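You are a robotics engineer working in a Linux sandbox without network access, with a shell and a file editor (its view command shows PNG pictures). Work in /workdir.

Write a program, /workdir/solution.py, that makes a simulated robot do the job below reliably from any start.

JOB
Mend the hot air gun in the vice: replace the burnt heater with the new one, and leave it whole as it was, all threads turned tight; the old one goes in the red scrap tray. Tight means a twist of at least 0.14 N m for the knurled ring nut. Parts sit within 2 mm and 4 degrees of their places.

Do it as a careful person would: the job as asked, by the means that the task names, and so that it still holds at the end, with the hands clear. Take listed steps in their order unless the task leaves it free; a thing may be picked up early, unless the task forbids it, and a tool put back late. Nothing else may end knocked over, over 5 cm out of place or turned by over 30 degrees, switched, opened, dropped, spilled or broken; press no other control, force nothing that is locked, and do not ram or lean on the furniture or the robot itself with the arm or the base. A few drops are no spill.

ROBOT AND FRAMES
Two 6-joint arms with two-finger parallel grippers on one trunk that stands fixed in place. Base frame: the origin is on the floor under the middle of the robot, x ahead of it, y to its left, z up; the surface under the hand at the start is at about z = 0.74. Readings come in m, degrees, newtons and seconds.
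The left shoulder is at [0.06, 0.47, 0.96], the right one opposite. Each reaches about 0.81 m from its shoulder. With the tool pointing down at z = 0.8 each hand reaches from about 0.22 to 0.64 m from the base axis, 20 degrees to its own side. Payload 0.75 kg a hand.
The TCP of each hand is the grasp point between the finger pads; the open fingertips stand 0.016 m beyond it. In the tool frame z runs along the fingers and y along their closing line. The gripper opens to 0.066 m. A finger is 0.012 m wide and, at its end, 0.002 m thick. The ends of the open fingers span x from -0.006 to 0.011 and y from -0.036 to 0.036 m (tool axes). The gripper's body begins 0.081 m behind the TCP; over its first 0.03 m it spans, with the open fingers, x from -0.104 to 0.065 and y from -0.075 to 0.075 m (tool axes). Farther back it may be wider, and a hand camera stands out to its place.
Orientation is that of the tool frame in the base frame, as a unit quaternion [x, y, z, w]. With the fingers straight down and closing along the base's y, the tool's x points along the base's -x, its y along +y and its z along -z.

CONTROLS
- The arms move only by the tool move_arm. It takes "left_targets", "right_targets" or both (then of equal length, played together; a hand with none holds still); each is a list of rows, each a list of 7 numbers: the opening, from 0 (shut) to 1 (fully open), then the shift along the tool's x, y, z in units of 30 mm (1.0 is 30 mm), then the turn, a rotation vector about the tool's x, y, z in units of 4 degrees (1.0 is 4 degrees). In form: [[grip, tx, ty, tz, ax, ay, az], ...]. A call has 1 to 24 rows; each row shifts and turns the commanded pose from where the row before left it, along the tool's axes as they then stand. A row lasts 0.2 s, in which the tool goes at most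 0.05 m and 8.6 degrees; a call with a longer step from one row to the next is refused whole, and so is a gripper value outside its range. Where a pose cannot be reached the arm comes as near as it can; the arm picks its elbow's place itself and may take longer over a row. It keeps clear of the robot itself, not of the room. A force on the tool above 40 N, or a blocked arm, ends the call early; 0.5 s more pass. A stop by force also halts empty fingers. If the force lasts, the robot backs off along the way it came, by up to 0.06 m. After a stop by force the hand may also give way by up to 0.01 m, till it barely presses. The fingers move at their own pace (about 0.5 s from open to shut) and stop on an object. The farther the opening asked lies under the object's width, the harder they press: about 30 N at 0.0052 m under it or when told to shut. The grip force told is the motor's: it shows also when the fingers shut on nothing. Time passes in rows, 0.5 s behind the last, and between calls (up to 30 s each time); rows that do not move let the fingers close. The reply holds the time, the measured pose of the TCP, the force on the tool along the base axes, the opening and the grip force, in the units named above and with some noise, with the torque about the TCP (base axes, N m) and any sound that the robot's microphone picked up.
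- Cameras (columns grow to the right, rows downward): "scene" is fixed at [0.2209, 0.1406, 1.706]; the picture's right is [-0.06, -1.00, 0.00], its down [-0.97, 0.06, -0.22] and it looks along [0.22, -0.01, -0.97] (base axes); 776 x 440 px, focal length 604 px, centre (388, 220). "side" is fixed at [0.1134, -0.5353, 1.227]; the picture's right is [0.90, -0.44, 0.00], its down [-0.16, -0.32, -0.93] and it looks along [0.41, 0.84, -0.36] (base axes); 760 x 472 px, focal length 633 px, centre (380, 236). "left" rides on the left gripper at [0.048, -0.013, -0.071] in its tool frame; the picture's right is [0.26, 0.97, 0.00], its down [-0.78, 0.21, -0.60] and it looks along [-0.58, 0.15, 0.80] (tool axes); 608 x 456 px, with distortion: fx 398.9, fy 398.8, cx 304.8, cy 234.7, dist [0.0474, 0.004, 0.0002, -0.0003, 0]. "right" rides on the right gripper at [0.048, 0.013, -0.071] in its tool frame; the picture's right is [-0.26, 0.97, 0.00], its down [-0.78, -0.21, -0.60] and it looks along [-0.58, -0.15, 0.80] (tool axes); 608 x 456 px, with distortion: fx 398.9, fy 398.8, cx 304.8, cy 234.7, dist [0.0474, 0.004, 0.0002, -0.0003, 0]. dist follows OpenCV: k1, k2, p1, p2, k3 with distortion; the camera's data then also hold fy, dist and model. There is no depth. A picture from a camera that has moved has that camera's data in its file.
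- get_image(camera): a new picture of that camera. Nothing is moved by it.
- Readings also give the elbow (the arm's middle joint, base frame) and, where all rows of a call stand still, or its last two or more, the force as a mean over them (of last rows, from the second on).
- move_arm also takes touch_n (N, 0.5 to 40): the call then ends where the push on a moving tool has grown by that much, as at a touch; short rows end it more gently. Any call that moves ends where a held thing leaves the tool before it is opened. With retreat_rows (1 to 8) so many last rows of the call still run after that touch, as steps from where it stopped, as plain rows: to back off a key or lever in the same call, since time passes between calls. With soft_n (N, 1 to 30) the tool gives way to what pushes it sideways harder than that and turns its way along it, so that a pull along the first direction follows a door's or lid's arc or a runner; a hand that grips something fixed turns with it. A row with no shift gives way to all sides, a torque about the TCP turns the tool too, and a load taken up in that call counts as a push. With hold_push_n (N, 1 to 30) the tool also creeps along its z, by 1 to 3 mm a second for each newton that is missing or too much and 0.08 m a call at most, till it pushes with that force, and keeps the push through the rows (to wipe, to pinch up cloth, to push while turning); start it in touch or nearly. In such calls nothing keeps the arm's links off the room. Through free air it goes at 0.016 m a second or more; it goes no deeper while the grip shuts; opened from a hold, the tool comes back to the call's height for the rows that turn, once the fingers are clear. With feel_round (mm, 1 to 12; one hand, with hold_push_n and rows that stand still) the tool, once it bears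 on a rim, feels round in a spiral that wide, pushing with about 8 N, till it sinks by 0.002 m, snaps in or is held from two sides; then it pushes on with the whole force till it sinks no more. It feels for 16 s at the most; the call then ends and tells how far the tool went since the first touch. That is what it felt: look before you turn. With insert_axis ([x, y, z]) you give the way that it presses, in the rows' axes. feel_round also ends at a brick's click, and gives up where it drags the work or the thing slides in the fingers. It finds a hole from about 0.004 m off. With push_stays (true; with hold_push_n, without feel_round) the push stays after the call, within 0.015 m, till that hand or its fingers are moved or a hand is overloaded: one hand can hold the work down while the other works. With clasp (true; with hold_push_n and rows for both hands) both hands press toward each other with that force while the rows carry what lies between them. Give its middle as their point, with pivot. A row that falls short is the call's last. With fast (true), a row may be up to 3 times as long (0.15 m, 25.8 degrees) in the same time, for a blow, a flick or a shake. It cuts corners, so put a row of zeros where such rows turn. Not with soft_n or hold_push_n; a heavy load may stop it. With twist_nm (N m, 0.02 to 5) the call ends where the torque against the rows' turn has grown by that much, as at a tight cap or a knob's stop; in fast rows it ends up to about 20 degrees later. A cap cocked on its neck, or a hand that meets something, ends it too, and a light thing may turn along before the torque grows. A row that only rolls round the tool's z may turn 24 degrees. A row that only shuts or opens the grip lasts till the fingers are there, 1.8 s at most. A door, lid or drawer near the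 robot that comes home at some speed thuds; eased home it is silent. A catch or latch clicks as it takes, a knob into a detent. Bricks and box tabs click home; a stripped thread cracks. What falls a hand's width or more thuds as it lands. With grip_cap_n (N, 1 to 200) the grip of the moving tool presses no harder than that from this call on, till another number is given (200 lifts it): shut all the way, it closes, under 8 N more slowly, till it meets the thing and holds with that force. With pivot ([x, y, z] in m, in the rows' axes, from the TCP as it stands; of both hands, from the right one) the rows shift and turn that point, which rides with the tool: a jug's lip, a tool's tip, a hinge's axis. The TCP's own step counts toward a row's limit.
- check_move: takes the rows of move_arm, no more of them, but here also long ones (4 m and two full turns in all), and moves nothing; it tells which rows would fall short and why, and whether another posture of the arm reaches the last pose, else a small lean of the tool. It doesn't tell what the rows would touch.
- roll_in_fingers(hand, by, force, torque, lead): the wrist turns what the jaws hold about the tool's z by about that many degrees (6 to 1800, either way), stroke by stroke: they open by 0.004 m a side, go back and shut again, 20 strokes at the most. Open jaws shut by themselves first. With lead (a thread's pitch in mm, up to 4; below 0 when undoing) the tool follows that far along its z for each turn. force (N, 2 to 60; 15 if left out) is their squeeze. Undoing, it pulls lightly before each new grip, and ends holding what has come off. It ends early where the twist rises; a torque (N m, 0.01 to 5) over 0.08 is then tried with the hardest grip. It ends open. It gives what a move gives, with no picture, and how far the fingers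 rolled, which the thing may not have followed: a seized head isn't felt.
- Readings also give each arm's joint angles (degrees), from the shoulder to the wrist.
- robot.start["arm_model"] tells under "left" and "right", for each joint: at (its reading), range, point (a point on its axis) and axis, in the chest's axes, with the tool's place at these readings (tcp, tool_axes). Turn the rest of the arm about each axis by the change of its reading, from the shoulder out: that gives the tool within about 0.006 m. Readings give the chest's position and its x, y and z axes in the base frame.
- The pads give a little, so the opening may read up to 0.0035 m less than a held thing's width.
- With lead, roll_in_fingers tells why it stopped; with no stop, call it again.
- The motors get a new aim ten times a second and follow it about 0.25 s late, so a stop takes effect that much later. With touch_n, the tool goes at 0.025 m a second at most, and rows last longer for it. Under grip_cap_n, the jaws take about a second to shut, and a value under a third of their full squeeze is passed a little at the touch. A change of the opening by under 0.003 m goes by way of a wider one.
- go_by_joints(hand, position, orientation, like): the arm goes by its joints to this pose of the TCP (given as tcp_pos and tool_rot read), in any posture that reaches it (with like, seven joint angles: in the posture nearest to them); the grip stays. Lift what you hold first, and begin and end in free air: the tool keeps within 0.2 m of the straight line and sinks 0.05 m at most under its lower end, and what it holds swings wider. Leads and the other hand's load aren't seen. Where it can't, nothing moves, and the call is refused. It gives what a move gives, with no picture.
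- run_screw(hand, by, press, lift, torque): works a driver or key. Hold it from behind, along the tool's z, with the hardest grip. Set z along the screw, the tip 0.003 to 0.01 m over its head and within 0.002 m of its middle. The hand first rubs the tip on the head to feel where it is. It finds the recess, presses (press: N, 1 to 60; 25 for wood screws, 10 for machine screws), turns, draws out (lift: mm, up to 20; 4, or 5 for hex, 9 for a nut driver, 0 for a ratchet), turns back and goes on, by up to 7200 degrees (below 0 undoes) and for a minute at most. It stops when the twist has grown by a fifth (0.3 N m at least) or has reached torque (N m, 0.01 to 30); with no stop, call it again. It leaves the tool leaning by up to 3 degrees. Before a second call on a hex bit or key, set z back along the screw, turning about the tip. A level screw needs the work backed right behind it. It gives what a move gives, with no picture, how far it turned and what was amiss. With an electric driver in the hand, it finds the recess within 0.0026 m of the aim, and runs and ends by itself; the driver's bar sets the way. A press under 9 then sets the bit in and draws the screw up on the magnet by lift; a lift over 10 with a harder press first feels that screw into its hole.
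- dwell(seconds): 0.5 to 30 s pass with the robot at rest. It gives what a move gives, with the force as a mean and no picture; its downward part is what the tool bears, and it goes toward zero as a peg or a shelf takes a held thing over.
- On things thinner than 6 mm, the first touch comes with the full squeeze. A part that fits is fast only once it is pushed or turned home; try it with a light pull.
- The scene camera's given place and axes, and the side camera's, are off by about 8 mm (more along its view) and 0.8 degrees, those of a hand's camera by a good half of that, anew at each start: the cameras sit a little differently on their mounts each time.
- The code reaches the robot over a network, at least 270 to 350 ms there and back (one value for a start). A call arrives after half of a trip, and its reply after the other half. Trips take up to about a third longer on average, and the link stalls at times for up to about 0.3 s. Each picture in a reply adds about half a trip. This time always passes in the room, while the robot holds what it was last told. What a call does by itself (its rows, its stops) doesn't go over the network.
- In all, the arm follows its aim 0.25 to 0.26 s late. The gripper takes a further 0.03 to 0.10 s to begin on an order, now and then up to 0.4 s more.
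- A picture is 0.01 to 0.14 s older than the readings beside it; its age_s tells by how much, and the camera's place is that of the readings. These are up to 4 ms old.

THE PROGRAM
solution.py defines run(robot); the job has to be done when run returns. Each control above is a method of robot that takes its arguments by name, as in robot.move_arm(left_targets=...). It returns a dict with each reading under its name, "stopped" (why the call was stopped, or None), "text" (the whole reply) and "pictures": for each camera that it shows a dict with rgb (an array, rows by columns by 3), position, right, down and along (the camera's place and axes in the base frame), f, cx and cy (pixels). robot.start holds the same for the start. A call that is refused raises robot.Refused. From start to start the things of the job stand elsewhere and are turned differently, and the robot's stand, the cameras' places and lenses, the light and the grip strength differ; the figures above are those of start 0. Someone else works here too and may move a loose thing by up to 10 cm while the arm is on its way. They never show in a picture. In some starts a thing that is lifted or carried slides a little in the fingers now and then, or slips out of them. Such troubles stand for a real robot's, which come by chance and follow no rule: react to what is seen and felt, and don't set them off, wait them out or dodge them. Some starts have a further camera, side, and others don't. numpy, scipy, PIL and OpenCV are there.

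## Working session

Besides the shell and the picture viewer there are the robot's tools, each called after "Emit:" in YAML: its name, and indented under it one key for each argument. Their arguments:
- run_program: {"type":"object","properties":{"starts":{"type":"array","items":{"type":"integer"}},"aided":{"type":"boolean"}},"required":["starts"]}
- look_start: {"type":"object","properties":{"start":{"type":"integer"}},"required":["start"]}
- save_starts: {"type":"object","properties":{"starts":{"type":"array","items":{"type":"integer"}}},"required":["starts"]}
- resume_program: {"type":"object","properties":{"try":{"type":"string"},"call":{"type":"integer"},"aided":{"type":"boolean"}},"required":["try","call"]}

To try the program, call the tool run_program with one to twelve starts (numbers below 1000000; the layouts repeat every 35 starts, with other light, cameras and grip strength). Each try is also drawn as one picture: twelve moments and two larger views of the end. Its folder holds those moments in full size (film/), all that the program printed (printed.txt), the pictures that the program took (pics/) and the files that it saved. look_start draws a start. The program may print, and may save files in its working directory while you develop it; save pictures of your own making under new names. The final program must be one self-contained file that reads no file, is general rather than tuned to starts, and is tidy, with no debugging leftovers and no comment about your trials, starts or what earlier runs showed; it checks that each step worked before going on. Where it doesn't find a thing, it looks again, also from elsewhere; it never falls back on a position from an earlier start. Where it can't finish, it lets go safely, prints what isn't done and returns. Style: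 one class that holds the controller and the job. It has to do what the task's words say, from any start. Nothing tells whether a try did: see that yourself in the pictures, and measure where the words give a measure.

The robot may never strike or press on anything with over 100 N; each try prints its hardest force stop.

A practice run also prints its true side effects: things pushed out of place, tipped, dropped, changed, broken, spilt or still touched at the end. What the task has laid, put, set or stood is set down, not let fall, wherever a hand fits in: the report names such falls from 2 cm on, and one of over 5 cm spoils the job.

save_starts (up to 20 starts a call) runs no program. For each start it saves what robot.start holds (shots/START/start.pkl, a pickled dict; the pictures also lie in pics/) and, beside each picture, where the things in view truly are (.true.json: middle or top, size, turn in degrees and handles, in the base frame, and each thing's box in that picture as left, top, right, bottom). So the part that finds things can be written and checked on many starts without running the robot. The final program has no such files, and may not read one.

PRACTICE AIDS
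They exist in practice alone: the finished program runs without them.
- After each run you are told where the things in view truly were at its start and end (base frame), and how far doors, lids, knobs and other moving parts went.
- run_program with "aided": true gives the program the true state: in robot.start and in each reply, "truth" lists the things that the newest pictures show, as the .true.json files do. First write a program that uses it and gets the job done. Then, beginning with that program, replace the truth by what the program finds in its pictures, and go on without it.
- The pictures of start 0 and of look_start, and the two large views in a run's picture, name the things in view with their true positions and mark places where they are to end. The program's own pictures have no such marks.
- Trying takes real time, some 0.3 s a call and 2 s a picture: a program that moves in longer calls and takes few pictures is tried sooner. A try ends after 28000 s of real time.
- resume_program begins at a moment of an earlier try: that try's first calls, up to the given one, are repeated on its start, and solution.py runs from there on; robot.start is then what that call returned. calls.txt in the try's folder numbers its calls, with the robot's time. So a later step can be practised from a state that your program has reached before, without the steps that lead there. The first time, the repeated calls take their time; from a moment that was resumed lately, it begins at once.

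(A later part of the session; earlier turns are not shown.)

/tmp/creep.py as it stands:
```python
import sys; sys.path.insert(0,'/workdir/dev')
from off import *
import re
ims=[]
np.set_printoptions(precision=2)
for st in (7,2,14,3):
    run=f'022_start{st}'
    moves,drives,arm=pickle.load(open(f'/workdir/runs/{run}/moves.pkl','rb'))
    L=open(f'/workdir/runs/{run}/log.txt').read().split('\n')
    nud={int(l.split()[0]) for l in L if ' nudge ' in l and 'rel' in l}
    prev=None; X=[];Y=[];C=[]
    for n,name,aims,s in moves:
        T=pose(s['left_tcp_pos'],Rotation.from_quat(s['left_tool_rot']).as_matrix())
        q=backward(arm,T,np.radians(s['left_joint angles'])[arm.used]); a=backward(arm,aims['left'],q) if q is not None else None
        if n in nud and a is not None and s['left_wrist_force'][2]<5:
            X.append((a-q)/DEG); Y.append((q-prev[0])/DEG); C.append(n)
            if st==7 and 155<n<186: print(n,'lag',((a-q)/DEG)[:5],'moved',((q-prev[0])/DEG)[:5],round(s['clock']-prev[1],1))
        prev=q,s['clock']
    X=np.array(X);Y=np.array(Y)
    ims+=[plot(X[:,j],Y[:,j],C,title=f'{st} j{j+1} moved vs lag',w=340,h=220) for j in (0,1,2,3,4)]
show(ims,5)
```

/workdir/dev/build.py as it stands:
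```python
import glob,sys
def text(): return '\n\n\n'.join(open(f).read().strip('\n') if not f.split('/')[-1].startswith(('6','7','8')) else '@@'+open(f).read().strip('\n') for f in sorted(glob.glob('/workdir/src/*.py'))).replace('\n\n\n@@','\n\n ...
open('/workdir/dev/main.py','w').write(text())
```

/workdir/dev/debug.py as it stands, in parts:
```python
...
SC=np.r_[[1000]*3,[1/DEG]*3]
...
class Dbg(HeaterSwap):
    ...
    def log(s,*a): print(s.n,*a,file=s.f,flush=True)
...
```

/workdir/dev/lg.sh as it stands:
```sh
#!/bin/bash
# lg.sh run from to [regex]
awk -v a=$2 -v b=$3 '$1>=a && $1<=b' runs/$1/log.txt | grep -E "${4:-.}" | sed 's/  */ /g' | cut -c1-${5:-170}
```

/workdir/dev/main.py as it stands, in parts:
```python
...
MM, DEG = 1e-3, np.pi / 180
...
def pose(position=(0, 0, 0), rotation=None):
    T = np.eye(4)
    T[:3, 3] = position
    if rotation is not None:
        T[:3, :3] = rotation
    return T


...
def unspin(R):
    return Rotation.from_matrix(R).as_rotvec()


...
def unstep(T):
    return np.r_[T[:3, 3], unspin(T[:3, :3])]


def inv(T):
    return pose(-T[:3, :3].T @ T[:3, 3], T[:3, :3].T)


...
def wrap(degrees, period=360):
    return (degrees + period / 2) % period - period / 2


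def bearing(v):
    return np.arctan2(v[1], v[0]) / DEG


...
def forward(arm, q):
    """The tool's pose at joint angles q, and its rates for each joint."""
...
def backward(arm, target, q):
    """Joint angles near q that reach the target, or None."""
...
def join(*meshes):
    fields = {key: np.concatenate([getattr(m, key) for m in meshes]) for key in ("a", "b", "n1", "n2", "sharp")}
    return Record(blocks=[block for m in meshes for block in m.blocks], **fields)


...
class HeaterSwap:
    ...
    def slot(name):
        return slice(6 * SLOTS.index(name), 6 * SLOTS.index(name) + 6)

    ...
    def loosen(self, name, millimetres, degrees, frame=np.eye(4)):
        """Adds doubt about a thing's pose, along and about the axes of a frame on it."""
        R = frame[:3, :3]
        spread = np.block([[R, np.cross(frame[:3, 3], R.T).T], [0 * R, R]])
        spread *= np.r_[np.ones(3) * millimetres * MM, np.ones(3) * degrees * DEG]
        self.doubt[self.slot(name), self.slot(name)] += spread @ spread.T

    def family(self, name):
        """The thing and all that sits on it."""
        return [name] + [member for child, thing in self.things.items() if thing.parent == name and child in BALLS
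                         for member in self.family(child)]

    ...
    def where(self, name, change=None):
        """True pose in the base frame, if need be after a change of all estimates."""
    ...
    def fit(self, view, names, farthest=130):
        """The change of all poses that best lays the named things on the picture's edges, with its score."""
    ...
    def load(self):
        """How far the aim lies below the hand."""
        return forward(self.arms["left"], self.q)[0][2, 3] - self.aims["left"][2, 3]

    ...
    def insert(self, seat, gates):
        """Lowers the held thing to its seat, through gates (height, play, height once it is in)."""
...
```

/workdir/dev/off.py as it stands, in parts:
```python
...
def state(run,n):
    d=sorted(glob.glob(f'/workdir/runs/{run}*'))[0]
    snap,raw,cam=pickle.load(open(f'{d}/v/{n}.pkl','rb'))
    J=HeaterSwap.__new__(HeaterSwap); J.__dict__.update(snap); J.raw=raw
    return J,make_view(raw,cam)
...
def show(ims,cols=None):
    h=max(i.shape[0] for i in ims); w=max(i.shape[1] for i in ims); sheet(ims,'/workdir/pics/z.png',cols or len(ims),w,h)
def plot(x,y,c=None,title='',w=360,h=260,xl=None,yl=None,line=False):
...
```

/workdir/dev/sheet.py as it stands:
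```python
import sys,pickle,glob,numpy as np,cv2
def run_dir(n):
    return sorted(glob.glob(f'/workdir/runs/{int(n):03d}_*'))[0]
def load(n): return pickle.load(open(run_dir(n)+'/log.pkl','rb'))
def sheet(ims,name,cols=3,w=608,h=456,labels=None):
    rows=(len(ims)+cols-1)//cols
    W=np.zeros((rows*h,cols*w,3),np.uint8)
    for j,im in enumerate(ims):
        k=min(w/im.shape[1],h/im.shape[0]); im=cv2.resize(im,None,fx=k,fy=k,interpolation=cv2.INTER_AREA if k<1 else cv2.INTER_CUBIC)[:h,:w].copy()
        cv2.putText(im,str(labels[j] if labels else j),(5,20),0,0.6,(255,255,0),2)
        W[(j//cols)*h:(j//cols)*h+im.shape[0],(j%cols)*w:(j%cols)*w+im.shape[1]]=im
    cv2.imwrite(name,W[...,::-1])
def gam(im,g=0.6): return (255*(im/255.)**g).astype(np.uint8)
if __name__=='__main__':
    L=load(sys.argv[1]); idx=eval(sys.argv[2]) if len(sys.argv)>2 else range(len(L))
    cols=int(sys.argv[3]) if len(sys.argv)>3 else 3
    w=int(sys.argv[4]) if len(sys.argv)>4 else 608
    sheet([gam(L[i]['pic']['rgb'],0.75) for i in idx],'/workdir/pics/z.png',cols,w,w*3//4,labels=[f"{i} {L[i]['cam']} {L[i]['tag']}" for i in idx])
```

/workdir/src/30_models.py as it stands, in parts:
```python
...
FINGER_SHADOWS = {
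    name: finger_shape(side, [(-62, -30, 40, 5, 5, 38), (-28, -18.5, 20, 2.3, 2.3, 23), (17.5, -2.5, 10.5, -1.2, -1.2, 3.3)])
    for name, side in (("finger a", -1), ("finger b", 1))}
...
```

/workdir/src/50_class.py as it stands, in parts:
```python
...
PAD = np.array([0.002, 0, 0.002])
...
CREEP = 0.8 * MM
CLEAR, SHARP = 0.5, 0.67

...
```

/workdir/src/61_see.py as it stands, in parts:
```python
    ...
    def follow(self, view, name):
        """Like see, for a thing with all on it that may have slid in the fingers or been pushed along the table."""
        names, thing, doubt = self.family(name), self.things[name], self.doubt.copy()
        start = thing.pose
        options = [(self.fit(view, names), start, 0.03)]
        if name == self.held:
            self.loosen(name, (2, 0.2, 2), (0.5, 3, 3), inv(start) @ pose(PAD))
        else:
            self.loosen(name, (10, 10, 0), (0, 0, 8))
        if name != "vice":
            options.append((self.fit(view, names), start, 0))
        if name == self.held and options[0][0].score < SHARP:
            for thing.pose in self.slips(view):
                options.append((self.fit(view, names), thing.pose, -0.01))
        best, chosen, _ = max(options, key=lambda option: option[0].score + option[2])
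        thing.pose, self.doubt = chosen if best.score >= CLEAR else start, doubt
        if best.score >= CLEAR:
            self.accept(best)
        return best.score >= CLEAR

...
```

```bash
cd /workdir; python3 /tmp/creep.py; dev/lg.sh 022_start7 154 184 "" 220
```

```text
158 lag [-0.04 -2.14  2.62  0.08 -1.48] moved [ 0.01 -0.1   1.62 -0.09 -1.12] 3.8
160 lag [-0.03 -2.71  2.99  0.14 -1.85] moved [ 0.01  0.03  0.59 -0.07 -0.48] 3.7
162 lag [-0.01 -3.12  2.57  0.23 -1.43] moved [-0.02 -0.07  1.27 -0.11 -1.16] 3.8
166 lag [-0.01 -3.6   3.22  0.2  -2.03] moved [-0.   -0.12  1.38  0.02 -1.52] 5.6
168 lag [-0.04 -3.36  2.37  0.27 -1.43] moved [ 0.04 -0.36  2.02 -0.05 -1.77] 3.7
170 lag [-0.02 -3.25  2.31  0.24 -1.5 ] moved [-0.01 -0.12  1.04  0.01 -1.16] 3.6
172 lag [-0.03 -2.96  2.52  0.23 -1.6 ] moved [ 0.01 -0.11  0.45 -0.02 -0.7 ] 3.7
174 lag [-0.06 -2.37  1.29  0.23 -0.52] moved [-0.   -0.23  1.52 -0.01 -1.29] 3.8
176 lag [-0.05 -1.8   1.35  0.23 -0.97] moved [-0.02  0.08 -0.23  0.03 -0.11] 3.8
178 lag [-0.01 -1.69  2.14  0.17 -1.16] moved [-0.04 -0.09  0.11  0.06 -0.16] 3.7
180 lag [-0.05 -1.22  1.8   0.23 -0.87] moved [ 0.05  0.04  0.38 -0.07 -0.27] 3.8
182 lag [-0.05 -0.67  1.63  0.03 -0.91] moved [-0.   -0.05  0.24  0.22 -0.27] 3.7
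184 lag [-0.08 -0.81  1.67  0.08 -0.95] moved [-0.06  0.57  0.14 -0.02 -0.09] 3.7
154 go [455.2 99.8 984.8] h-43 t4 err [3.3 -1.7 -0.3] 0.7 3s F [-2.7 3.3 0.9]
155 fol OK 0.72/0.72 n315 s1 tube:0.75 nut:0.69 D[-0.4 -0.1 -0.2 2.1 -0.1 3.1] tube[-0.9 -3.1 0.2] t0.3/0 nut[-1.1 -4.0 1.0] t0.4/0 H[-6.2 -0.1 -48.9]
155 fol OK 0.73 n263 s0 vice:0.75 new:0.67 D[-0.5 -0.1 -0.1 2.1 -0.1 3.1] new[-1.6 -2.8 -0.9]y1 t1.5/0 
156 go [455.3 99.8 969.7] h-43 t4 err [2.6 -2.8 -2.8] 0.4 4s F [2.8 -1.9 2.6]
157 fol OK 0.73/0.73 n316 s1 tube:0.76 nut:0.70 D[-0.5 -0.1 -0.1 2.1 -0.1 3.1] tube[-1.1 -2.8 -0.2] t0.4/0 nut[-1.5 -2.7 -0.5] t0.3/0 H[-6.2 -0.1 -48.9]
157 fol OK 0.74 n285 s0 vice:0.75 new:0.68 D[-0.5 -0.0 -0.1 2.1 -0.1 3.0] new[-1.6 -2.8 -1.0]y1 t1.5/0 
158 nudge [2.7 -3.1 -0.0] -> [1.8 -1.7 -7.6] aimz 6.2 F [7.2 -6.3 2.6] rel[1.4 -1.2 170.0]
159 fol OK 0.72/0.72 n315 s1 tube:0.76 nut:0.67 D[-0.5 -0.0 -0.1 2.1 -0.1 3.0] tube[-1.1 -2.9 -0.9] t0.8/1 nut[-0.7 -3.6 -0.1] t0.7/1 H[-6.2 -0.1 -48.9]
159 fol OK 0.73 n309 s0 vice:0.75 new:0.61 D[-0.5 0.0 -0.2 2.1 -0.0 3.0] new[-1.6 -2.9 -1.0]y1 t1.5/0 
160 nudge [1.7 -1.9 -0.1] -> [1.7 -1.2 -3.5] aimz 9.6 F [7.3 -7.2 1.8] rel[1.3 -0.5 166.5]
161 fol OK 0.72/0.72 n315 s1 tube:0.75 nut:0.69 D[-0.5 0.0 -0.2 2.1 -0.0 3.0] tube[-1.3 -3.1 -0.4] t1.0/1 nut[-0.9 -2.6 -0.6] t0.9/1 H[-6.2 -0.1 -49.0]
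161 fol OK 0.73 n324 s0 vice:0.75 new:0.57 D[-0.5 0.0 -0.2 2.2 -0.0 3.0] new[-1.6 -2.9 -1.0]y1 t1.5/0 
162 nudge [1.5 -1.4 -0.1] -> [1.8 -0.6 -6.1] aimz 15.6 F [11.5 -9.8 1.8] rel[1.3 0.2 160.5]
163 fol OK 0.72/0.72 n315 s1 tube:0.75 nut:0.68 D[-0.5 0.0 -0.2 2.2 -0.0 3.0] tube[-1.3 -2.7 -1.1] t1.1/1 nut[-1.0 -3.2 -0.3] t0.9/1 H[-6.2 -0.1 -49.0]
163 fol OK 0.75 n334 s0 vice:0.77 new:0.59 D[-0.5 0.0 -0.2 2.2 0.0 3.0] new[-1.6 -2.8 -1.0]y1 t1.5/0 
164 fol OK 0.71/0.72 n315 s1 tube:0.75 nut:0.67 D[-0.5 0.0 -0.2 2.2 0.0 3.0] tube[-1.5 -2.7 -1.1] t1.1/1 nut[-1.2 -3.1 -0.3] t1.0/1 H[-6.2 -0.1 -49.0]
164 fol OK 0.75 n335 s0 vice:0.76 new:0.62 D[-0.5 0.1 -0.2 2.2 0.0 3.0] new[-1.6 -2.8 -1.0]y1 t1.4/0 
165 fol OK 0.71/0.72 n316 s1 tube:0.74 nut:0.68 D[-0.5 0.1 -0.2 2.2 0.0 3.0] tube[-1.6 -2.5 -1.0] t1.2/1 nut[-1.3 -3.0 -0.2] t1.0/1 H[-6.2 -0.1 -49.0]
165 fol OK 0.75 n337 s0 vice:0.77 new:0.58 D[-0.5 0.1 -0.3 2.2 0.0 3.0] new[-1.6 -2.8 -1.0]y1 t1.4/0 
166 nudge [1.2 -0.8 -0.1] -> [1.9 -0.9 -6.6] aimz 16.8 F [11.6 -11.1 2.0] rel[1.5 -0.2 154.5]
167 fol OK 0.71/0.72 n316 s1 tube:0.74 nut:0.69 D[-0.5 0.1 -0.3 2.2 0.0 3.0] tube[-1.7 -2.8 -1.4] t0.9/1 nut[-1.2 -3.4 -0.6] t0.8/1 H[-6.2 -0.1 -49.0]
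167 fol OK 0.75 n342 s0 vice:0.76 new:0.57 D[-0.5 0.1 -0.3 2.1 0.0 3.0] new[-1.6 -2.8 -1.0]y1 t1.4/0 
168 nudge [1.3 -1.1 -0.0] -> [0.9 -0.1 -7.3] aimz 19.0 F [11.0 -11.4 0.8] rel[0.7 0.6 147.4]
169 fol OK 0.72/0.71 n315 s1 tube:0.75 nut:0.68 D[-0.5 0.1 -0.3 2.1 0.0 3.0] tube[-1.3 -3.1 -1.4] t0.8/1 nut[-0.7 -2.7 -0.6] t0.7/1 H[-6.2 -0.1 -49.0]
169 fol OK 0.75 n356 s0 vice:0.76 new:0.37 D[-0.5 0.1 -0.3 2.1 0.0 3.0] new[-1.6 -2.8 -1.0]y1 t1.4/0 
170 nudge [0.3 -0.2 -0.0] -> [0.7 -0.1 -4.6] aimz 18.3 F [12.1 -11.7 0.8] rel[0.6 0.4 143.1]
171 fol OK 0.71/0.71 n314 s1 tube:0.73 nut:0.69 D[-0.5 0.1 -0.3 2.1 0.0 3.0] tube[-1.1 -3.1 -0.6] t0.6/1 nut[-0.5 -2.8 -0.8] t0.5/1 H[-6.2 -0.1 -49.0]
171 fol OK 0.76 n352 s0 vice:0.77 new:0.38 D[-0.5 0.0 -0.3 2.2 0.1 3.0] new[-1.6 -2.8 -1.0]y1 t1.4/0 
172 nudge [0.4 -0.3 -0.0] -> [1.0 -0.6 -1.5] aimz 14.5 F [6.5 -7.2 -0.1] rel[1.1 -0.2 141.9]
173 fol OK 0.71/0.71 n314 s1 tube:0.73 nut:0.69 D[-0.5 0.0 -0.3 2.2 0.1 3.0] tube[-1.2 -3.1 -0.7] t0.4/1 nut[-1.4 -3.0 0.0] t0.4/1 H[-6.2 -0.1 -49.0]
173 fol OK 0.76 n359 s0 vice:0.77 new:0.50 D[-0.5 0.0 -0.3 2.2 0.0 3.0] new[-1.6 -2.8 -1.0]y1 t1.4/0 
174 nudge [0.5 -0.5 -0.0] -> [-0.1 0.4 -6.1] aimz 15.3 F [9.7 -9.7 0.1] rel[0.1 0.6 136.1]
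175 fol OK 0.72/0.72 n314 s1 tube:0.75 nut:0.70 D[-0.5 0.0 -0.3 2.2 0.0 3.0] tube[-1.1 -2.5 -0.6] t0.3/1 nut[-1.3 -2.4 0.2] t0.4/1 H[-6.2 -0.1 -49.0]
175 fol OK 0.77 n340 s0 vice:0.78 D[-0.4 0.0 -0.2 2.1 -0.0 3.0] new[-1.6 -2.8 -1.0]y1 t1.4/0 
176 nudge [-0.4 0.3 -0.0] -> [0.9 -0.5 0.3] aimz 9.8 F [-1.7 2.4 -1.8] rel[1.2 -0.4 136.6]
177 fol OK 0.72/0.71 n314 s1 tube:0.74 nut:0.70 D[-0.4 0.0 -0.2 2.2 -0.0 3.0] tube[-0.9 -3.3 -0.1] t0.3/1 nut[-0.9 -3.4 -0.3] t0.5/1 H[-6.2 -0.1 -49.0]
177 fol OK 0.76 n351 s0 vice:0.77 D[-0.4 0.0 -0.2 2.1 0.0 3.0] new[-1.6 -2.8 -1.0]y1 t1.4/0 
178 nudge [0.8 -0.4 0.0] -> [1.0 -0.4 0.1] aimz 4.5 F [-1.2 1.8 -1.2] rel[1.4 -0.4 136.9]
179 fol OK 0.71/0.71 n314 s1 tube:0.73 nut:0.69 D[-0.4 0.0 -0.2 2.1 0.0 3.0] tube[-0.9 -3.3 -0.9] t0.3/1 nut[-0.8 -2.3 -0.1] t0.5/1 H[-6.2 -0.1 -49.0]
179 fol OK 0.76 n350 s0 vice:0.77 D[-0.4 -0.0 -0.2 2.1 -0.0 3.0] new[-1.6 -2.8 -1.0]y1 t1.4/0 
180 nudge [0.8 -0.5 0.0] -> [0.4 -0.1 -2.6] aimz 1.9 F [3.3 -2.3 1.9] rel[0.7 -0.0 134.5]
181 fol OK 0.71/0.72 n314 s1 tube:0.73 nut:0.70 D[-0.4 -0.0 -0.2 2.1 -0.0 3.0] tube[-1.5 -3.1 -0.3] t0.3/1 nut[-1.5 -3.2 -0.5] t0.5/1 H[-6.2 -0.1 -49.0]
181 fol OK 0.77 n343 s0 vice:0.78 D[-0.4 -0.0 -0.2 2.1 -0.0 3.0] new[-1.6 -2.8 -1.0]y1 t1.4/0 
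182 nudge [0.2 -0.2 0.0] -> [-0.1 -0.5 -1.0] aimz -2.3 F [-6.6 5.7 -1.6] rel[0.1 -0.6 133.7]
183 fol OK 0.70/0.70 n314 s1 tube:0.73 nut:0.67 D[-0.4 -0.0 -0.2 2.1 -0.0 3.0] tube[-1.0 -2.6 -0.3] t0.2/1 nut[-1.1 -2.8 -0.5] t0.4/1 H[-6.2 -0.0 -49.1]
183 fol OK 0.76 n338 s0 vice:0.77 D[-0.4 -0.0 -0.2 2.1 -0.0 3.0] new[-1.7 -2.8 -1.0]y1 t1.4/0 
184 nudge [-0.1 -0.8 0.0] -> [-0.0 0.4 -6.0] aimz -1.2 F [-8.8 9.6 -2.2] rel[-0.2 0.7 127.6]
```

```bash
cd /workdir; cat > /tmp/tau.py <<'E'
import sys; sys.path.insert(0,'/workdir/dev')
from off import *
ims=[]
np.set_printoptions(precision=2)
for st in (7,2,14,3):
    run=f'022_start{st}'
    moves,drives,arm=pickle.load(open(f'/workdir/runs/{run}/moves.pkl','rb'))
    X=[];Y=[];C=[]
    for n,name,aims,s in moves:
        T=pose(s['left_tcp_pos'],Rotation.from_quat(s['left_tool_rot']).as_matrix())
        q=backward(arm,T,np.radians(s['left_joint angles'])[arm.used]); a=backward(arm,aims['left'],q) if q is not None else None
        if a is None: continue
        J=forward(arm,q)[1]; tau=-J.T@np.r_[s['left_wrist_force'],s['left_wrist_torque']]
        X.append((a-q)/DEG); Y.append(tau); C.append(n)
    X=np.array(X);Y=np.array(Y)
    ims+=[plot(X[:,j],Y[:,j],C,title=f'{st} j{j+1} tau vs lag',w=340,h=220) for j in (0,1,2,3,4)]
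show(ims,5)
E
python3 /tmp/tau.py
```

```text
(no output)
```

View /workdir/pics/z.png

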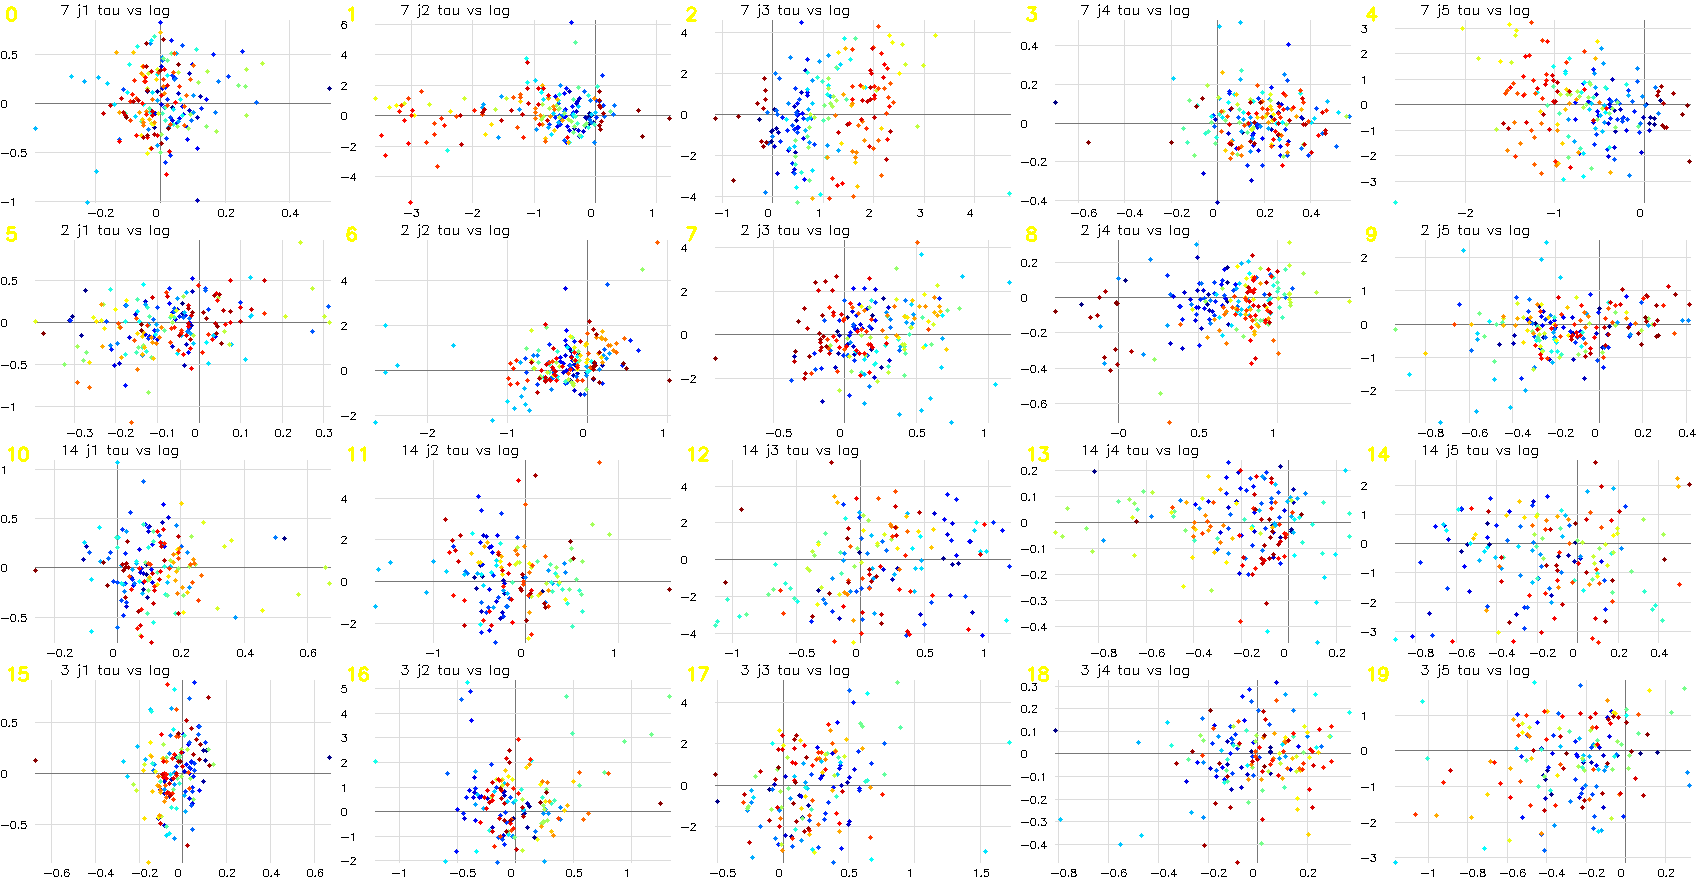

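```bash
cd /workdir; cat > /tmp/tau.py <<'E'
import sys; sys.path.insert(0,'/workdir/dev')
from off import *
ims=[]
np.set_printoptions(precision=2)
for st in (7,2,14,3,1):
    run=f'022_start{st}'
    moves,drives,arm=pickle.load(open(f'/workdir/runs/{run}/moves.pkl','rb'))
    dn={d[0] for d in drives}
    X=[];C=[];D=[]
    for n,name,aims,s in moves:
        T=pose(s['left_tcp_pos'],Rotation.from_quat(s['left_tool_rot']).as_matrix())
        A=aims['left']
        X.append(np.r_[(A[:3,3]-T[:3,3])*1000,unspin(A[:3,:3]@T[:3,:3].T)/DEG]); C.append(n); D.append(n in dn)
    X=np.array(X)
    ims+=[plot(C,np.clip(X[:,j],-10,10) if j<3 else np.clip(X[:,j],-2,2),D,title=f'{st} '+'x y z rx ry rz'.split()[j],w=340,h=190) for j in (0,1,2,3,4)]
show(ims,5)
E
python3 /tmp/tau.py
```

```text
(no output)
```

View /workdir/pics/z.png

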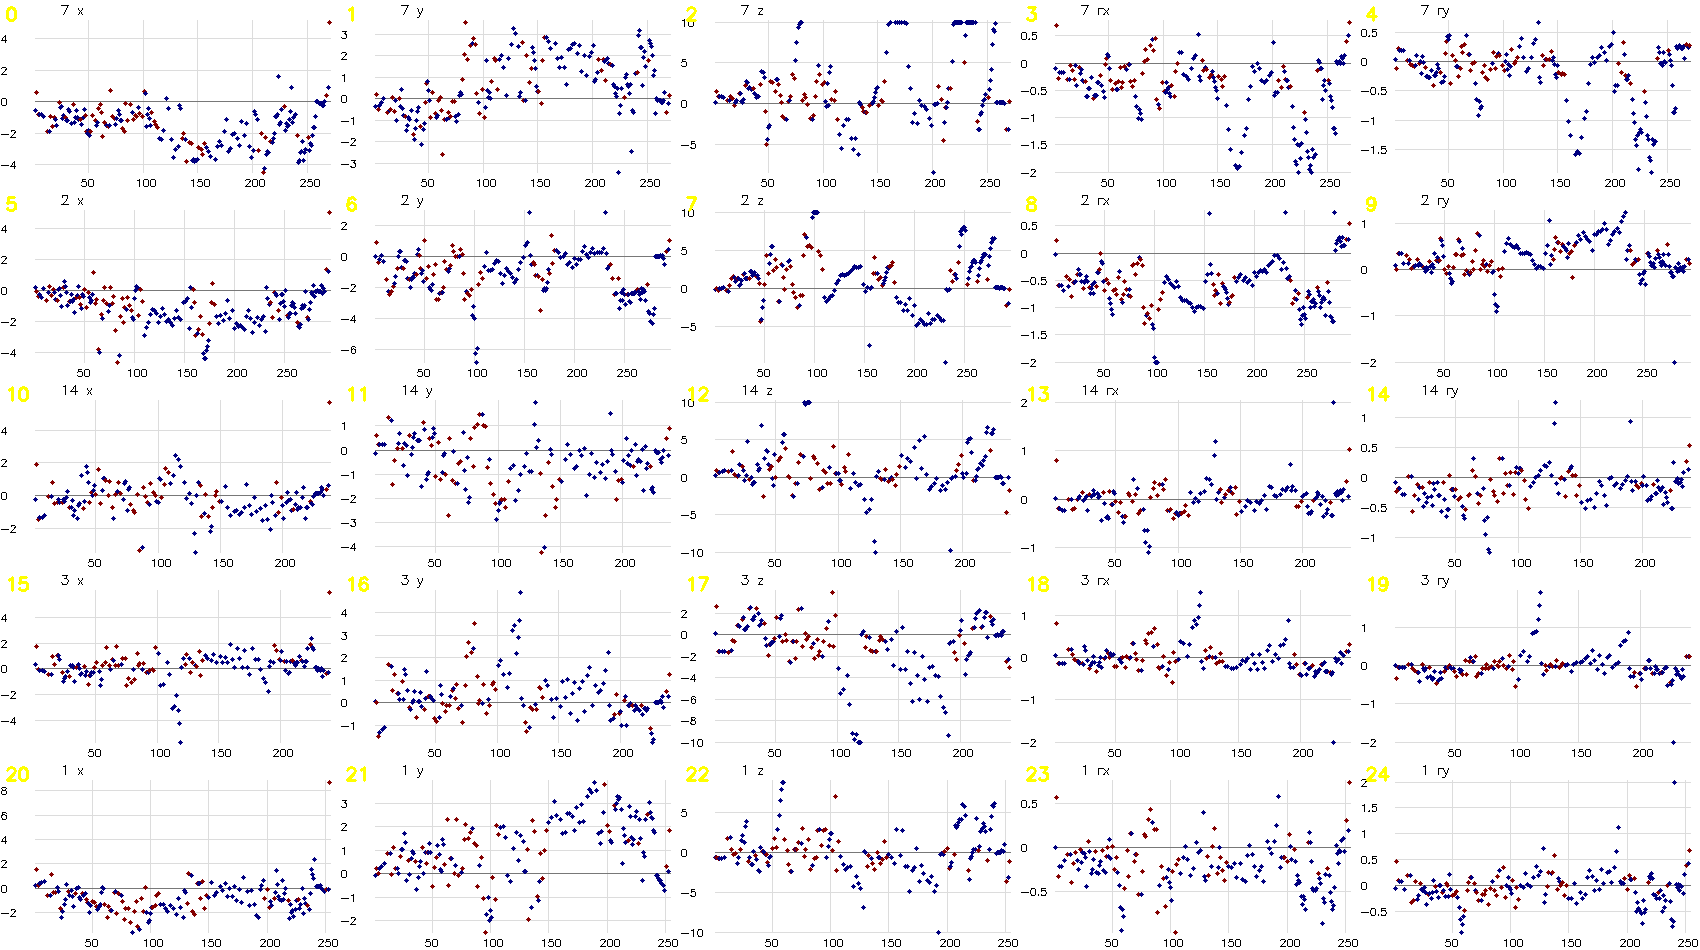

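```bash
cd /workdir; python3 dev/build.py; cat > solution.py <<'E'
import sys; sys.path.insert(0,'/workdir/dev')
from debug import *
def run(robot):
    np.set_printoptions(precision=2)
    def rd(r): return pose(r['left_tcp_pos'],Rotation.from_quat(r['left_tool_rot']).as_matrix())
    def mv(rows): return rd(robot.move_arm(left_targets=rows))
    def ref():
        mv([[1,0,-.5,0,0,0,0]]*2+[[1,0,0,0,0,0,0]]); return mv([[1,0,.25,0,0,0,0]]*4+[[1,0,0,0,0,0,0]]*3)
    A=ref()
    def rep(name):
        nonlocal A
        B=ref(); print(name,unstep(inv(A)@B)*SC); A=B
    rep('none')
    for i in range(5): mv([[1,0,.004,0,0,0,0]]*24)
    rep('0.004 (14.4 mm)')
    for i in range(12): mv([[1,0,.0004,0,0,0,0]]*24)
    rep('0.0004 (3.5 mm)')
    for i in range(15): mv([[1,0,0,0,0,0,0]])
    rep('15 still calls')
    for i in range(10):
        mv([[1,0,-1.2,0,0,0,2]]); mv([[1,0,0,0,0,0,-2]]); mv([[1,0,1.2,0,0,0,0]])
    rep('shift then turn x10')
    for i in range(10):
        mv([[1,0,0,1,0,0,0]]*2); mv([[1,0,0,-1,0,0,0]]*2)
    rep('z up and down x10')
    for i in range(10):
        mv([[1,0,0,0,1,1,0]]*3); mv([[1,0,0,0,-1,-1,0]]*3)
    rep('turn and back x10')
E
```

```text
(no output)
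```

Emit:
run_program:
  starts: [7]
  aided: true

```text
start 7: the program ran to its end; ended at 226 s after 118 calls; force stops 0; side effects: none; picture: runs/023_start7/film.png
truly, at the start (base frame, m): steel heater tube middle [0.455, 0.105, 0.891], turned -90.0 degrees; new heater middle [0.415, -0.047, 0.782], turned -103.0 degrees; knurled ring nut middle [0.455, 0.105, 0.85], turned -90.0 degrees; scrap top [0.465, 0.275, 0.744], turned -87.0 degrees; heater stand middle [0.415, -0.047, 0.753], turned -103.0 degrees; earpiece middle [0.373, -0.163, 0.754], turned -95.0 degrees; wide camera middle [0.433, -0.163, 0.755], turned -98.0 degrees; main camera middle [0.373, -0.225, 0.755], turned -84.0 degrees; main board middle [0.433, -0.221, 0.754], turned -87.0 degrees; main board cover middle [0.505, -0.195, 0.752], turned -93.0 degrees; small parts board middle [0.445, -0.225, 0.746], turned -90.0 degrees; red scrap tray middle [0.465, 0.275, 0.754], turned -87.0 degrees; front camera middle [0.373, -0.283, 0.754], turned -86.0 degrees; copper shield can middle [0.433, -0.283, 0.752], turned -94.0 degrees; hot air gun leaflet middle [0.691, 0.015, 0.873], turned -89.0 degrees; vibration motor middle [0.505, -0.275, 0.754], turned -90.0 degrees
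truly, at the end (base frame, m): steel heater tube middle [0.455, 0.105, 0.891], turned -90.0 degrees; new heater middle [0.415, -0.047, 0.782], turned -103.0 degrees; knurled ring nut middle [0.455, 0.105, 0.85], turned -90.0 degrees; scrap top [0.465, 0.275, 0.744], turned -87.0 degrees; heater stand middle [0.415, -0.047, 0.753], turned -103.0 degrees; earpiece middle [0.373, -0.163, 0.754], turned -95.0 degrees; wide camera middle [0.433, -0.163, 0.755], turned -98.0 degrees; main camera middle [0.373, -0.225, 0.755], turned -84.0 degrees; main board middle [0.433, -0.221, 0.754], turned -87.0 degrees; main board cover middle [0.505, -0.195, 0.752], turned -93.0 degrees; small parts board middle [0.445, -0.225, 0.746], turned -90.0 degrees; red scrap tray middle [0.465, 0.275, 0.754], turned -87.0 degrees; front camera middle [0.373, -0.283, 0.754], turned -86.0 degrees; copper shield can middle [0.433, -0.283, 0.752], turned -94.0 degrees; hot air gun leaflet middle [0.691, 0.015, 0.873], turned -89.0 degrees; vibration motor middle [0.505, -0.275, 0.754], turned -90.0 degrees
none [-1.8  -0.2  -0.04  0.    0.    0.  ]
0.004 (14.4 mm) [ 0.82 11.99  0.43  0.11 -0.    0.  ]
0.0004 (3.5 mm) [ 0.21  0.21 -0.49  0.11 -0.    0.  ]
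15 still calls [-0.09 -0.69 -0.71 -0.11  0.11 -0.  ]
shift then turn x10 [ 0.7   0.8   0.13 -0.11 -0.11 -0.  ]
z up and down x10 [0.1  0.5  0.21 0.   0.11 0.  ]
turn and back x10 [-0.89 -1.69 -0.45  0.34 -0.11 -0.11]
```

```bash
cd /workdir; cp -r src src_v3; cat /tmp/yaw.py; dev/lg.sh 022_start5 90 150 "fol|====|grip| go" 210 | head -60
```

```text
import sys,time; sys.path.insert(0,'/workdir/dev')
from off import *
ims=[]
def frames(run): return sorted({int(l.split()[0]) for l in open(f'/workdir/runs/{run}/log.txt') if ' new:' in l and ' H[' in l})
for run in ['021_start0','021_start4','021_start8','021_start24']+[f'022_start{s}' for s in (1,2,3,5,6,7,14,17)]:
  for n in frames(run)[1:3]:
    J,v=state(run,n); th=J.things['new']; t=J.truth.get('new heater'); 
    if not t: continue
    d0=J.doubt.copy(); J.loosen('new',(2,.2,2),(.5,3,0),inv(th.pose)@pose(PAD)); J.accept(J.fit(v,['new'])); start=th.pose.copy(); o=[]
    for dy in (0,7,-7,14,-14):
        th.pose=start@pose(rotation=turn('z',dy)); J.doubt=d0.copy(); J.loosen('new',(1,.2,1),(.5,1.5,0),inv(th.pose)@pose(PAD)); J.loosen('new',0,(0,0,8))
        f=J.fit(v,['new']); T=J.where('new',f.change); o.append(f"{wrap(bearing(T[:3,0])-90-t['yaw'],180):.0f}({f.score:.2f})")
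    print(run[4:],n,f"t{np.degrees(np.arccos(-J.where('hand')[2,2])):.0f}",' '.join(o),f'sd {np.sqrt(f.doubt[J.slot("new"),J.slot("new")][5,5])/DEG:.1f}')
  if run[4:] in('start5','start14','start7','start17'): th.pose=start; ims.append(zoom(J,v,['new'],(230,0,430,400),2))
show(ims)
90 go [462.9 28.9 851.9] h-48 t12 err [-1.4 2.2 -7.0] 1.1 3s F [2.4 -3.0 0.4]
91 fol OK 0.79/0.79 n537 s0 stand:0.82 new:0.76 D[0.1 0.5 -0.8 -0.8 1.2 -3.1] stand[-1.2 2.4 0.0]y0 t0.0/0 new[-1.2 2.5 -0.4]y0 t0.1/0 
92 go [469.8 21.3 803.0] h-48 t12 err [0.4 0.4 -1.4] 0.4 4s F [-0.8 1.9 1.5]
93 fol OK 0.77/0.77 n676 s1 stand:0.81 new:0.71 D[0.1 0.5 -0.8 -1.0 1.2 -2.9] stand[-1.1 2.2 0.0]y0 t0.0/0 new[-1.2 2.2 -0.4]y-0 t0.2/0 
93 go [469.8 21.1 803.0] h-48 t12 err [-0.1 0.2 -2.0] 0.5 0s F [-0.8 1.9 1.5]
94 grip 0.0162 23.8
95 go [470.1 21.9 831.0] h-48 t11 err [-0.2 0.5 -1.0] 0.6 3s F [-4.3 5.3 0.9]
96 fol OK 0.66/0.65/0.65/0.66/0.65/0.65/0.65 n262 s1 new:0.67 D[0.1 0.5 -0.8 -1.0 1.2 -2.9] new[-0.5 2.2 -0.6]y-1 t1.5/1 H[-11.6 -0.1 -51.2]
97 go [469.8 22.4 923.5] h-48 t11 err [0.4 0.7 -8.4] 1.2 5s F [6.7 -5.8 1.7]
98 go [505.0 157.2 923.5] h-22 t13 err [-0.0 0.6 -0.8] 0.3 3s F [-4.8 3.4 -0.9]
99 fol OK 0.60/0.66/0.61/0.66/0.65/0.66/0.63 WIDE n262 s1 new:0.67 D[0.1 0.5 -0.8 -1.0 1.2 -2.9] new[-1.0 2.3 -0.1]y-8 t1.1/1 H[-11.6 -0.1 -51.3]
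99 fol OK 0.74 n468 s1 vice:0.75 D[-0.0 0.5 -0.7 -0.9 1.0 -3.0] 
100 go [505.9 157.0 908.6] h-22 t11 err [0.6 -0.2 -1.9] 0.4 5s F [0.5 -0.1 0.9]
101 fol OK 0.66/0.66/0.66/0.60/0.64/0.65/0.51 n265 s0 new:0.67 D[-0.0 0.5 -0.7 -0.9 1.0 -3.0] new[-0.4 2.2 0.3]y-8 t0.3/0 H[-11.6 -0.1 -51.2]
101 fol OK 0.72 n543 s0 vice:0.73 D[-0.0 0.4 -0.6 -0.8 0.9 -3.0] 
103 fol OK 0.65/0.65/0.65/0.64/0.62/0.54/0.51 n265 s0 new:0.66 D[-0.0 0.4 -0.6 -0.8 0.9 -3.0] new[0.2 2.6 -0.0]y-8 t0.2/0 H[-11.5 -0.1 -51.2]
103 fol OK 0.73 n547 s0 vice:0.74 D[0.0 0.4 -0.6 -0.8 0.9 -3.0] 
105 fol OK 0.65/0.65/0.65/0.63/0.65/0.54/0.53 n267 s0 new:0.66 D[0.0 0.4 -0.6 -0.8 0.9 -3.0] new[-0.2 3.4 -0.6]y-8 t0.1/0 H[-11.5 -0.1 -51.2]
105 fol OK 0.73 n553 s0 vice:0.74 D[0.0 0.4 -0.5 -0.8 0.8 -3.0] 
107 fol OK 0.65/0.64/0.64/0.63/0.65/0.56/0.53 n267 s0 new:0.66 D[0.0 0.4 -0.5 -0.8 0.8 -3.0] new[-0.4 2.5 -0.3]y-8 t0.2/1 H[-11.5 -0.1 -51.2]
107 fol OK 0.74 n561 s0 vice:0.74 D[0.0 0.4 -0.5 -0.9 0.8 -2.9] 
108 fol OK 0.65/0.64/0.64/0.63/0.65/0.55/0.56 n267 s0 new:0.66 D[0.0 0.4 -0.5 -0.9 0.8 -2.9] new[-0.3 2.7 -0.8]y-8 t0.2/1 H[-11.5 -0.1 -51.2]
108 fol OK 0.73 n565 s0 vice:0.73 D[-0.0 0.4 -0.5 -0.9 0.8 -2.9] 
110 fol OK 0.65/0.65/0.65/0.62/0.64/0.56/0.53 n267 s0 new:0.66 D[-0.0 0.4 -0.5 -0.9 0.8 -2.9] new[-0.5 2.2 -0.5]y-8 t0.1/0 H[-11.5 -0.1 -51.2]
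110 fol OK 0.74 n566 s0 vice:0.75 D[-0.0 0.4 -0.5 -0.9 0.8 -3.0] 
112 fol OK 0.65/0.66/0.66/0.62/0.63/0.53/0.65 n264 s0 new:0.66 D[-0.0 0.4 -0.5 -0.9 0.8 -3.0] new[0.1 2.8 -0.6]y-8 t0.1/0 H[-11.5 -0.1 -51.2]
112 fol OK 0.72 n565 s0 vice:0.73 D[-0.0 0.4 -0.5 -0.9 0.8 -3.0] 
114 fol OK 0.66/0.65/0.65/0.61/0.62/0.51/0.56 n263 s0 new:0.67 D[-0.0 0.4 -0.5 -0.9 0.8 -3.0] new[-0.1 2.6 -0.5]y-9 t0.3/0 H[-11.5 -0.1 -51.2]
114 fol OK 0.72 n566 s0 vice:0.73 D[-0.0 0.4 -0.5 -0.9 0.8 -3.0] 
116 fol OK 0.64/0.64/0.64/0.62/0.61/0.54/0.58 n262 s0 new:0.65 D[-0.0 0.4 -0.5 -0.9 0.8 -3.0] new[-0.0 3.3 -0.6]y-9 t0.3/0 H[-11.5 -0.1 -51.2]
116 fol OK 0.72 n564 s0 vice:0.73 D[-0.0 0.4 -0.5 -0.9 0.8 -2.9] 
118 fol OK 0.66/0.67/0.67/0.62/0.61/0.54/0.56 n263 s0 new:0.67 D[-0.0 0.4 -0.5 -0.9 0.8 -2.9] new[0.4 3.3 -0.9]y-9 t0.4/1 H[-11.5 -0.1 -51.2]
118 fol OK 0.73 n569 s0 vice:0.74 D[0.0 0.4 -0.5 -0.9 0.8 -2.9] 
120 fol OK 0.64/0.66/0.66/0.62/0.59/0.65/0.59 n263 s0 new:0.65 D[0.0 0.4 -0.5 -0.9 0.8 -2.9] new[0.5 3.3 -1.1]y-9 t0.4/1 H[-11.5 -0.1 -51.2]
120 fol OK 0.73 n569 s0 vice:0.73 D[0.0 0.4 -0.5 -0.9 0.8 -2.9] 
122 fol OK 0.62/0.64/0.64/0.64/0.56/0.64/0.64 n262 s0 new:0.63 D[0.0 0.4 -0.5 -0.9 0.8 -2.9] new[0.3 2.4 -1.1]y-9 t0.5/1 H[-11.5 -0.1 -51.2]
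122 fol OK 0.72 n565 s0 vice:0.73 D[0.0 0.4 -0.5 -0.9 0.8 -2.9] 
124 fol OK 0.62/0.65/0.65/0.62/0.63/0.55/0.61 n262 s0 new:0.63 D[0.0 0.4 -0.5 -0.9 0.8 -2.9] new[-0.3 3.2 -0.2]y-9 t0.5/1 H[-11.5 -0.1 -51.2]
124 fol OK 0.72 n562 s0 vice:0.73 D[0.0 0.4 -0.5 -0.9 0.7 -2.9] 
126 fol OK 0.62/0.65/0.65/0.61/0.62/0.64/0.56 n264 s0 new:0.63 D[0.0 0.4 -0.5 -0.9 0.7 -2.9] new[-0.6 2.3 -0.7]y-9 t0.5/1 H[-11.6 -0.1 -51.2]
126 fol OK 0.72 n567 s0 vice:0.72 D[0.0 0.4 -0.5 -0.9 0.7 -2.9] 
128 fol OK 0.62/0.64/0.64/0.60/0.61/0.61/0.55 n263 s0 new:0.63 D[0.0 0.4 -0.5 -0.9 0.7 -2.9] new[-0.3 3.2 -0.8]y-9 t0.5/1 H[-11.6 -0.1 -51.3]
128 fol OK 0.72 n563 s0 vice:0.73 D[-0.0 0.4 -0.5 -0.9 0.8 -2.9] 
130 fol OK 0.61/0.64/0.64/0.63/0.61/0.54/0.60 n264 s0 new:0.62 D[-0.0 0.4 -0.5 -0.9 0.8 -2.9] new[-0.1 3.0 -0.7]y-9 t0.5/1 H[-11.6 -0.1 -51.3]
130 fol OK 0.72 n564 s0 vice:0.73 D[-0.0 0.4 -0.5 -0.9 0.7 -2.9] 
131 fol OK 0.63/0.65/0.65/0.62/0.62/0.55/0.62 n264 s0 new:0.64 D[-0.0 0.4 -0.5 -0.9 0.7 -2.9] new[-0.0 3.2 -0.8]y-9 t0.4/1 H[-11.6 -0.1 -51.3]
131 fol OK 0.72 n561 s0 vice:0.72 D[0.0 0.4 -0.5 -0.9 0.7 -2.9] 
133 fol OK 0.63/0.65/0.65/0.61/0.61/0.53/0.53 n261 s0 new:0.64 D[0.0 0.4 -0.5 -0.9 0.7 -2.9] new[0.3 2.6 -0.6]y-9 t0.4/1 H[-11.6 -0.1 -51.3]
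133 fol OK 0.72 n560 s0 vice:0.73 D[0.0 0.4 -0.5 -0.9 0.7 -2.9] 
135 fol OK 0.63/0.65/0.65/0.63/0.56/0.64/0.62 n261 s0 new:0.64 D[0.0 0.4 -0.5 -0.9 0.7 -2.9] new[0.4 2.9 -0.9]y-9 t0.4/1 H[-11.6 -0.1 -51.3]
135 fol OK 0.71 n561 s1 vice:0.72 D[-0.0 0.4 -0.5 -0.9 0.8 -2.9] 
137 fol OK 0.61/0.65/0.65/0.65/0.63/0.63/0.55 WIDE n265 s0 new:0.66 D[-0.0 0.4 -0.5 -0.9 0.8 -2.9] new[0.3 3.5 -0.9]y-10 t0.4/1 H[-12.1 0.0 -51.0]
137 fol OK 0.73 n561 s0 vice:0.73 D[0.0 0.4 -0.5 -0.9 0.8 -2.9] 
139 fol OK 0.64/0.65/0.65/0.61/0.63/0.54/0.52 n264 s0 new:0.65 D[0.0 0.4 -0.5 -0.9 0.8 -2.9] new[-0.2 2.4 -0.5]y-10 t0.2/0 H[-12.1 0.0 -51.0]
139 fol OK 0.72 n551 s0 vice:0.73 D[0.0 0.4 -0.5 -0.9 0.8 -2.9] 
141 fol OK 0.65/0.65/0.65/0.61/0.56/0.62/0.52 n264 s0 new:0.66 D[0.0 0.4 -0.5 -0.9 0.8 -2.9] new[0.3 2.5 -0.5]y-11 t0.3/0 H[-12.1 0.0 -51.0]
141 fol OK 0.73 n542 s0 vice:0.74 D[0.0 0.4 -0.5 -0.9 0.8 -2.9] 
143 fol OK 0.65/0.65/0.65/0.62/0.53/0.63/0.51 n264 s0 new:0.66 D[0.0 0.4 -0.5 -0.9 0.8 -2.9] new[-0.1 3.3 -0.7]y-10 t0.4/0 H[-12.1 0.0 -51.0]
143 fol OK 0.73 n544 s0 vice:0.74 D[0.0 0.4 -0.5 -0.9 0.8 -2.9] 
145 fol OK 0.65/0.65/0.65/0.63/0.56/0.63/0.63 n267 s0 new:0.66 D[0.0 0.3 -0.5 -0.9 0.8 -2.9] new[-0.3 3.1 -0.0]y-11 t0.6/1 H[-12.1 0.0 -51.0]
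```

```bash
cd /workdir; python3 - <<'E'
import re
def sub(f,a,b):
    s=open('src/'+f).read(); assert s.count(a)==1,(f,a,s.count(a)); open('src/'+f,'w').write(s.replace(a,b))
sub('30_models.py','(-62, -30, 40, 5, 5, 38)','(-62, -30, 34, 7, 7, 38)')
sub('50_class.py','CLEAR, SHARP = 0.5, 0.67','CLEAR, SHARP = 0.5, 0.69')
sub('61_see.py','''        names, thing, doubt = self.family(name), self.things[name], self.doubt.copy()
        start = thing.pose
''','''        if name == self.held == "new" and self.doubt[self.slot(name), self.slot(name)][5, 5] < (3 * DEG) ** 2:
            self.loosen(name, 0, (0, 0, 1.5))
        names, thing, doubt = self.family(name), self.things[name], self.doubt.copy()
        start = thing.pose
''')
sub('61_see.py','''            self.loosen(name, (2, 0.2, 2), (0.5, 3, 3), inv(start) @ pose(PAD))
''','''            self.loosen(name, (2, 0.2, 2), (0.5, 3, 0.5), inv(start) @ pose(PAD))
            self.loosen(name, 0, (0, 0, 8))
''')
E
python3 dev/build.py
cat >> dev/off.py <<'E'
def replay(run,ns,act):
    """Carries the estimates through the saved pictures ns; act(J,view,n) does the looking."""
    J=None
    for n in ns:
        K,v=state(run,n)
        if J is not None:
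            way=np.linalg.norm((K.q-J.q)*[1,1,1,1,1,0.1]); J.doubt[:6,:6]+=np.diag(min(0.025+0.3*way,0.5)*np.radians([1,1,1,3,3,3]))**2
            for k in('q','state','truth','raw'): setattr(J,k,getattr(K,k))
            for k in('finger a','finger b'): J.things[k]=K.things[k]
        else: J=K
        act(J,v,n)
    return J
E
cat > /tmp/rp.py <<'E'
import sys,time; sys.path.insert(0,'/workdir/dev')
from off import *
def frames(run): return sorted({int(l.split()[0]) for l in open(f'/workdir/runs/{run}/log.txt') if ' new:' in l and ' H[' in l})
for run in [f'022_start{s}' for s in (5,1,2,3,6,7,14,17)]:
    o=[]; t0=time.time()
    def act(J,v,n):
        J.follow(v,'new'); f=J.fit(v,['new']); J.follow(v,'vice'); t=J.truth.get('new heater'); T=J.where('new')
        o.append(f"{wrap(bearing(T[:3,0])-90-t['yaw'],180):.0f}({f.score:.2f})" if t else '-')
    J=replay(run,frames(run)[:10],act); print(run,' '.join(o),f'{time.time()-t0:.0f}s')
E
python3 /tmp/rp.py
```

```text
022_start5 -0(0.74) -1(0.74) -1(0.74) -1(0.73) -1(0.73) -0(0.74) -0(0.74) 0(0.74) 0(0.74) -1(0.73) 5s
022_start1 1(0.72) 0(0.74) 1(0.74) 1(0.75) 1(0.74) 1(0.74) 2(0.74) 2(0.74) 1(0.74) 1(0.74) 5s
022_start2 -0(0.74) 0(0.76) -0(0.75) 0(0.76) 0(0.75) 0(0.75) 0(0.75) 0(0.75) 0(0.75) 1(0.75) 5s
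022_start3 1(0.73) 1(0.73) 2(0.74) 2(0.74) 2(0.74) 2(0.74) 2(0.73) 2(0.74) 2(0.74) 1(0.75) 6s
022_start6 -0(0.73) -0(0.75) 0(0.74) 0(0.75) 1(0.75) 1(0.75) 1(0.75) 1(0.74) 1(0.75) 1(0.74) 5s
022_start7 -0(0.73) 1(0.75) 1(0.75) 1(0.75) 1(0.75) 1(0.75) 1(0.74) 1(0.75) 1(0.74) 1(0.74) 5s
022_start14 0(0.73) 1(0.73) 2(0.74) 2(0.74) 2(0.74) 1(0.74) 2(0.74) 2(0.74) 2(0.74) 2(0.74) 4s
022_start17 -1(0.74) -2(0.71) -2(0.72) -3(0.73) -3(0.72) -3(0.71) -4(0.70) -4(0.71) -4(0.72) -3(0.72) 5s
```

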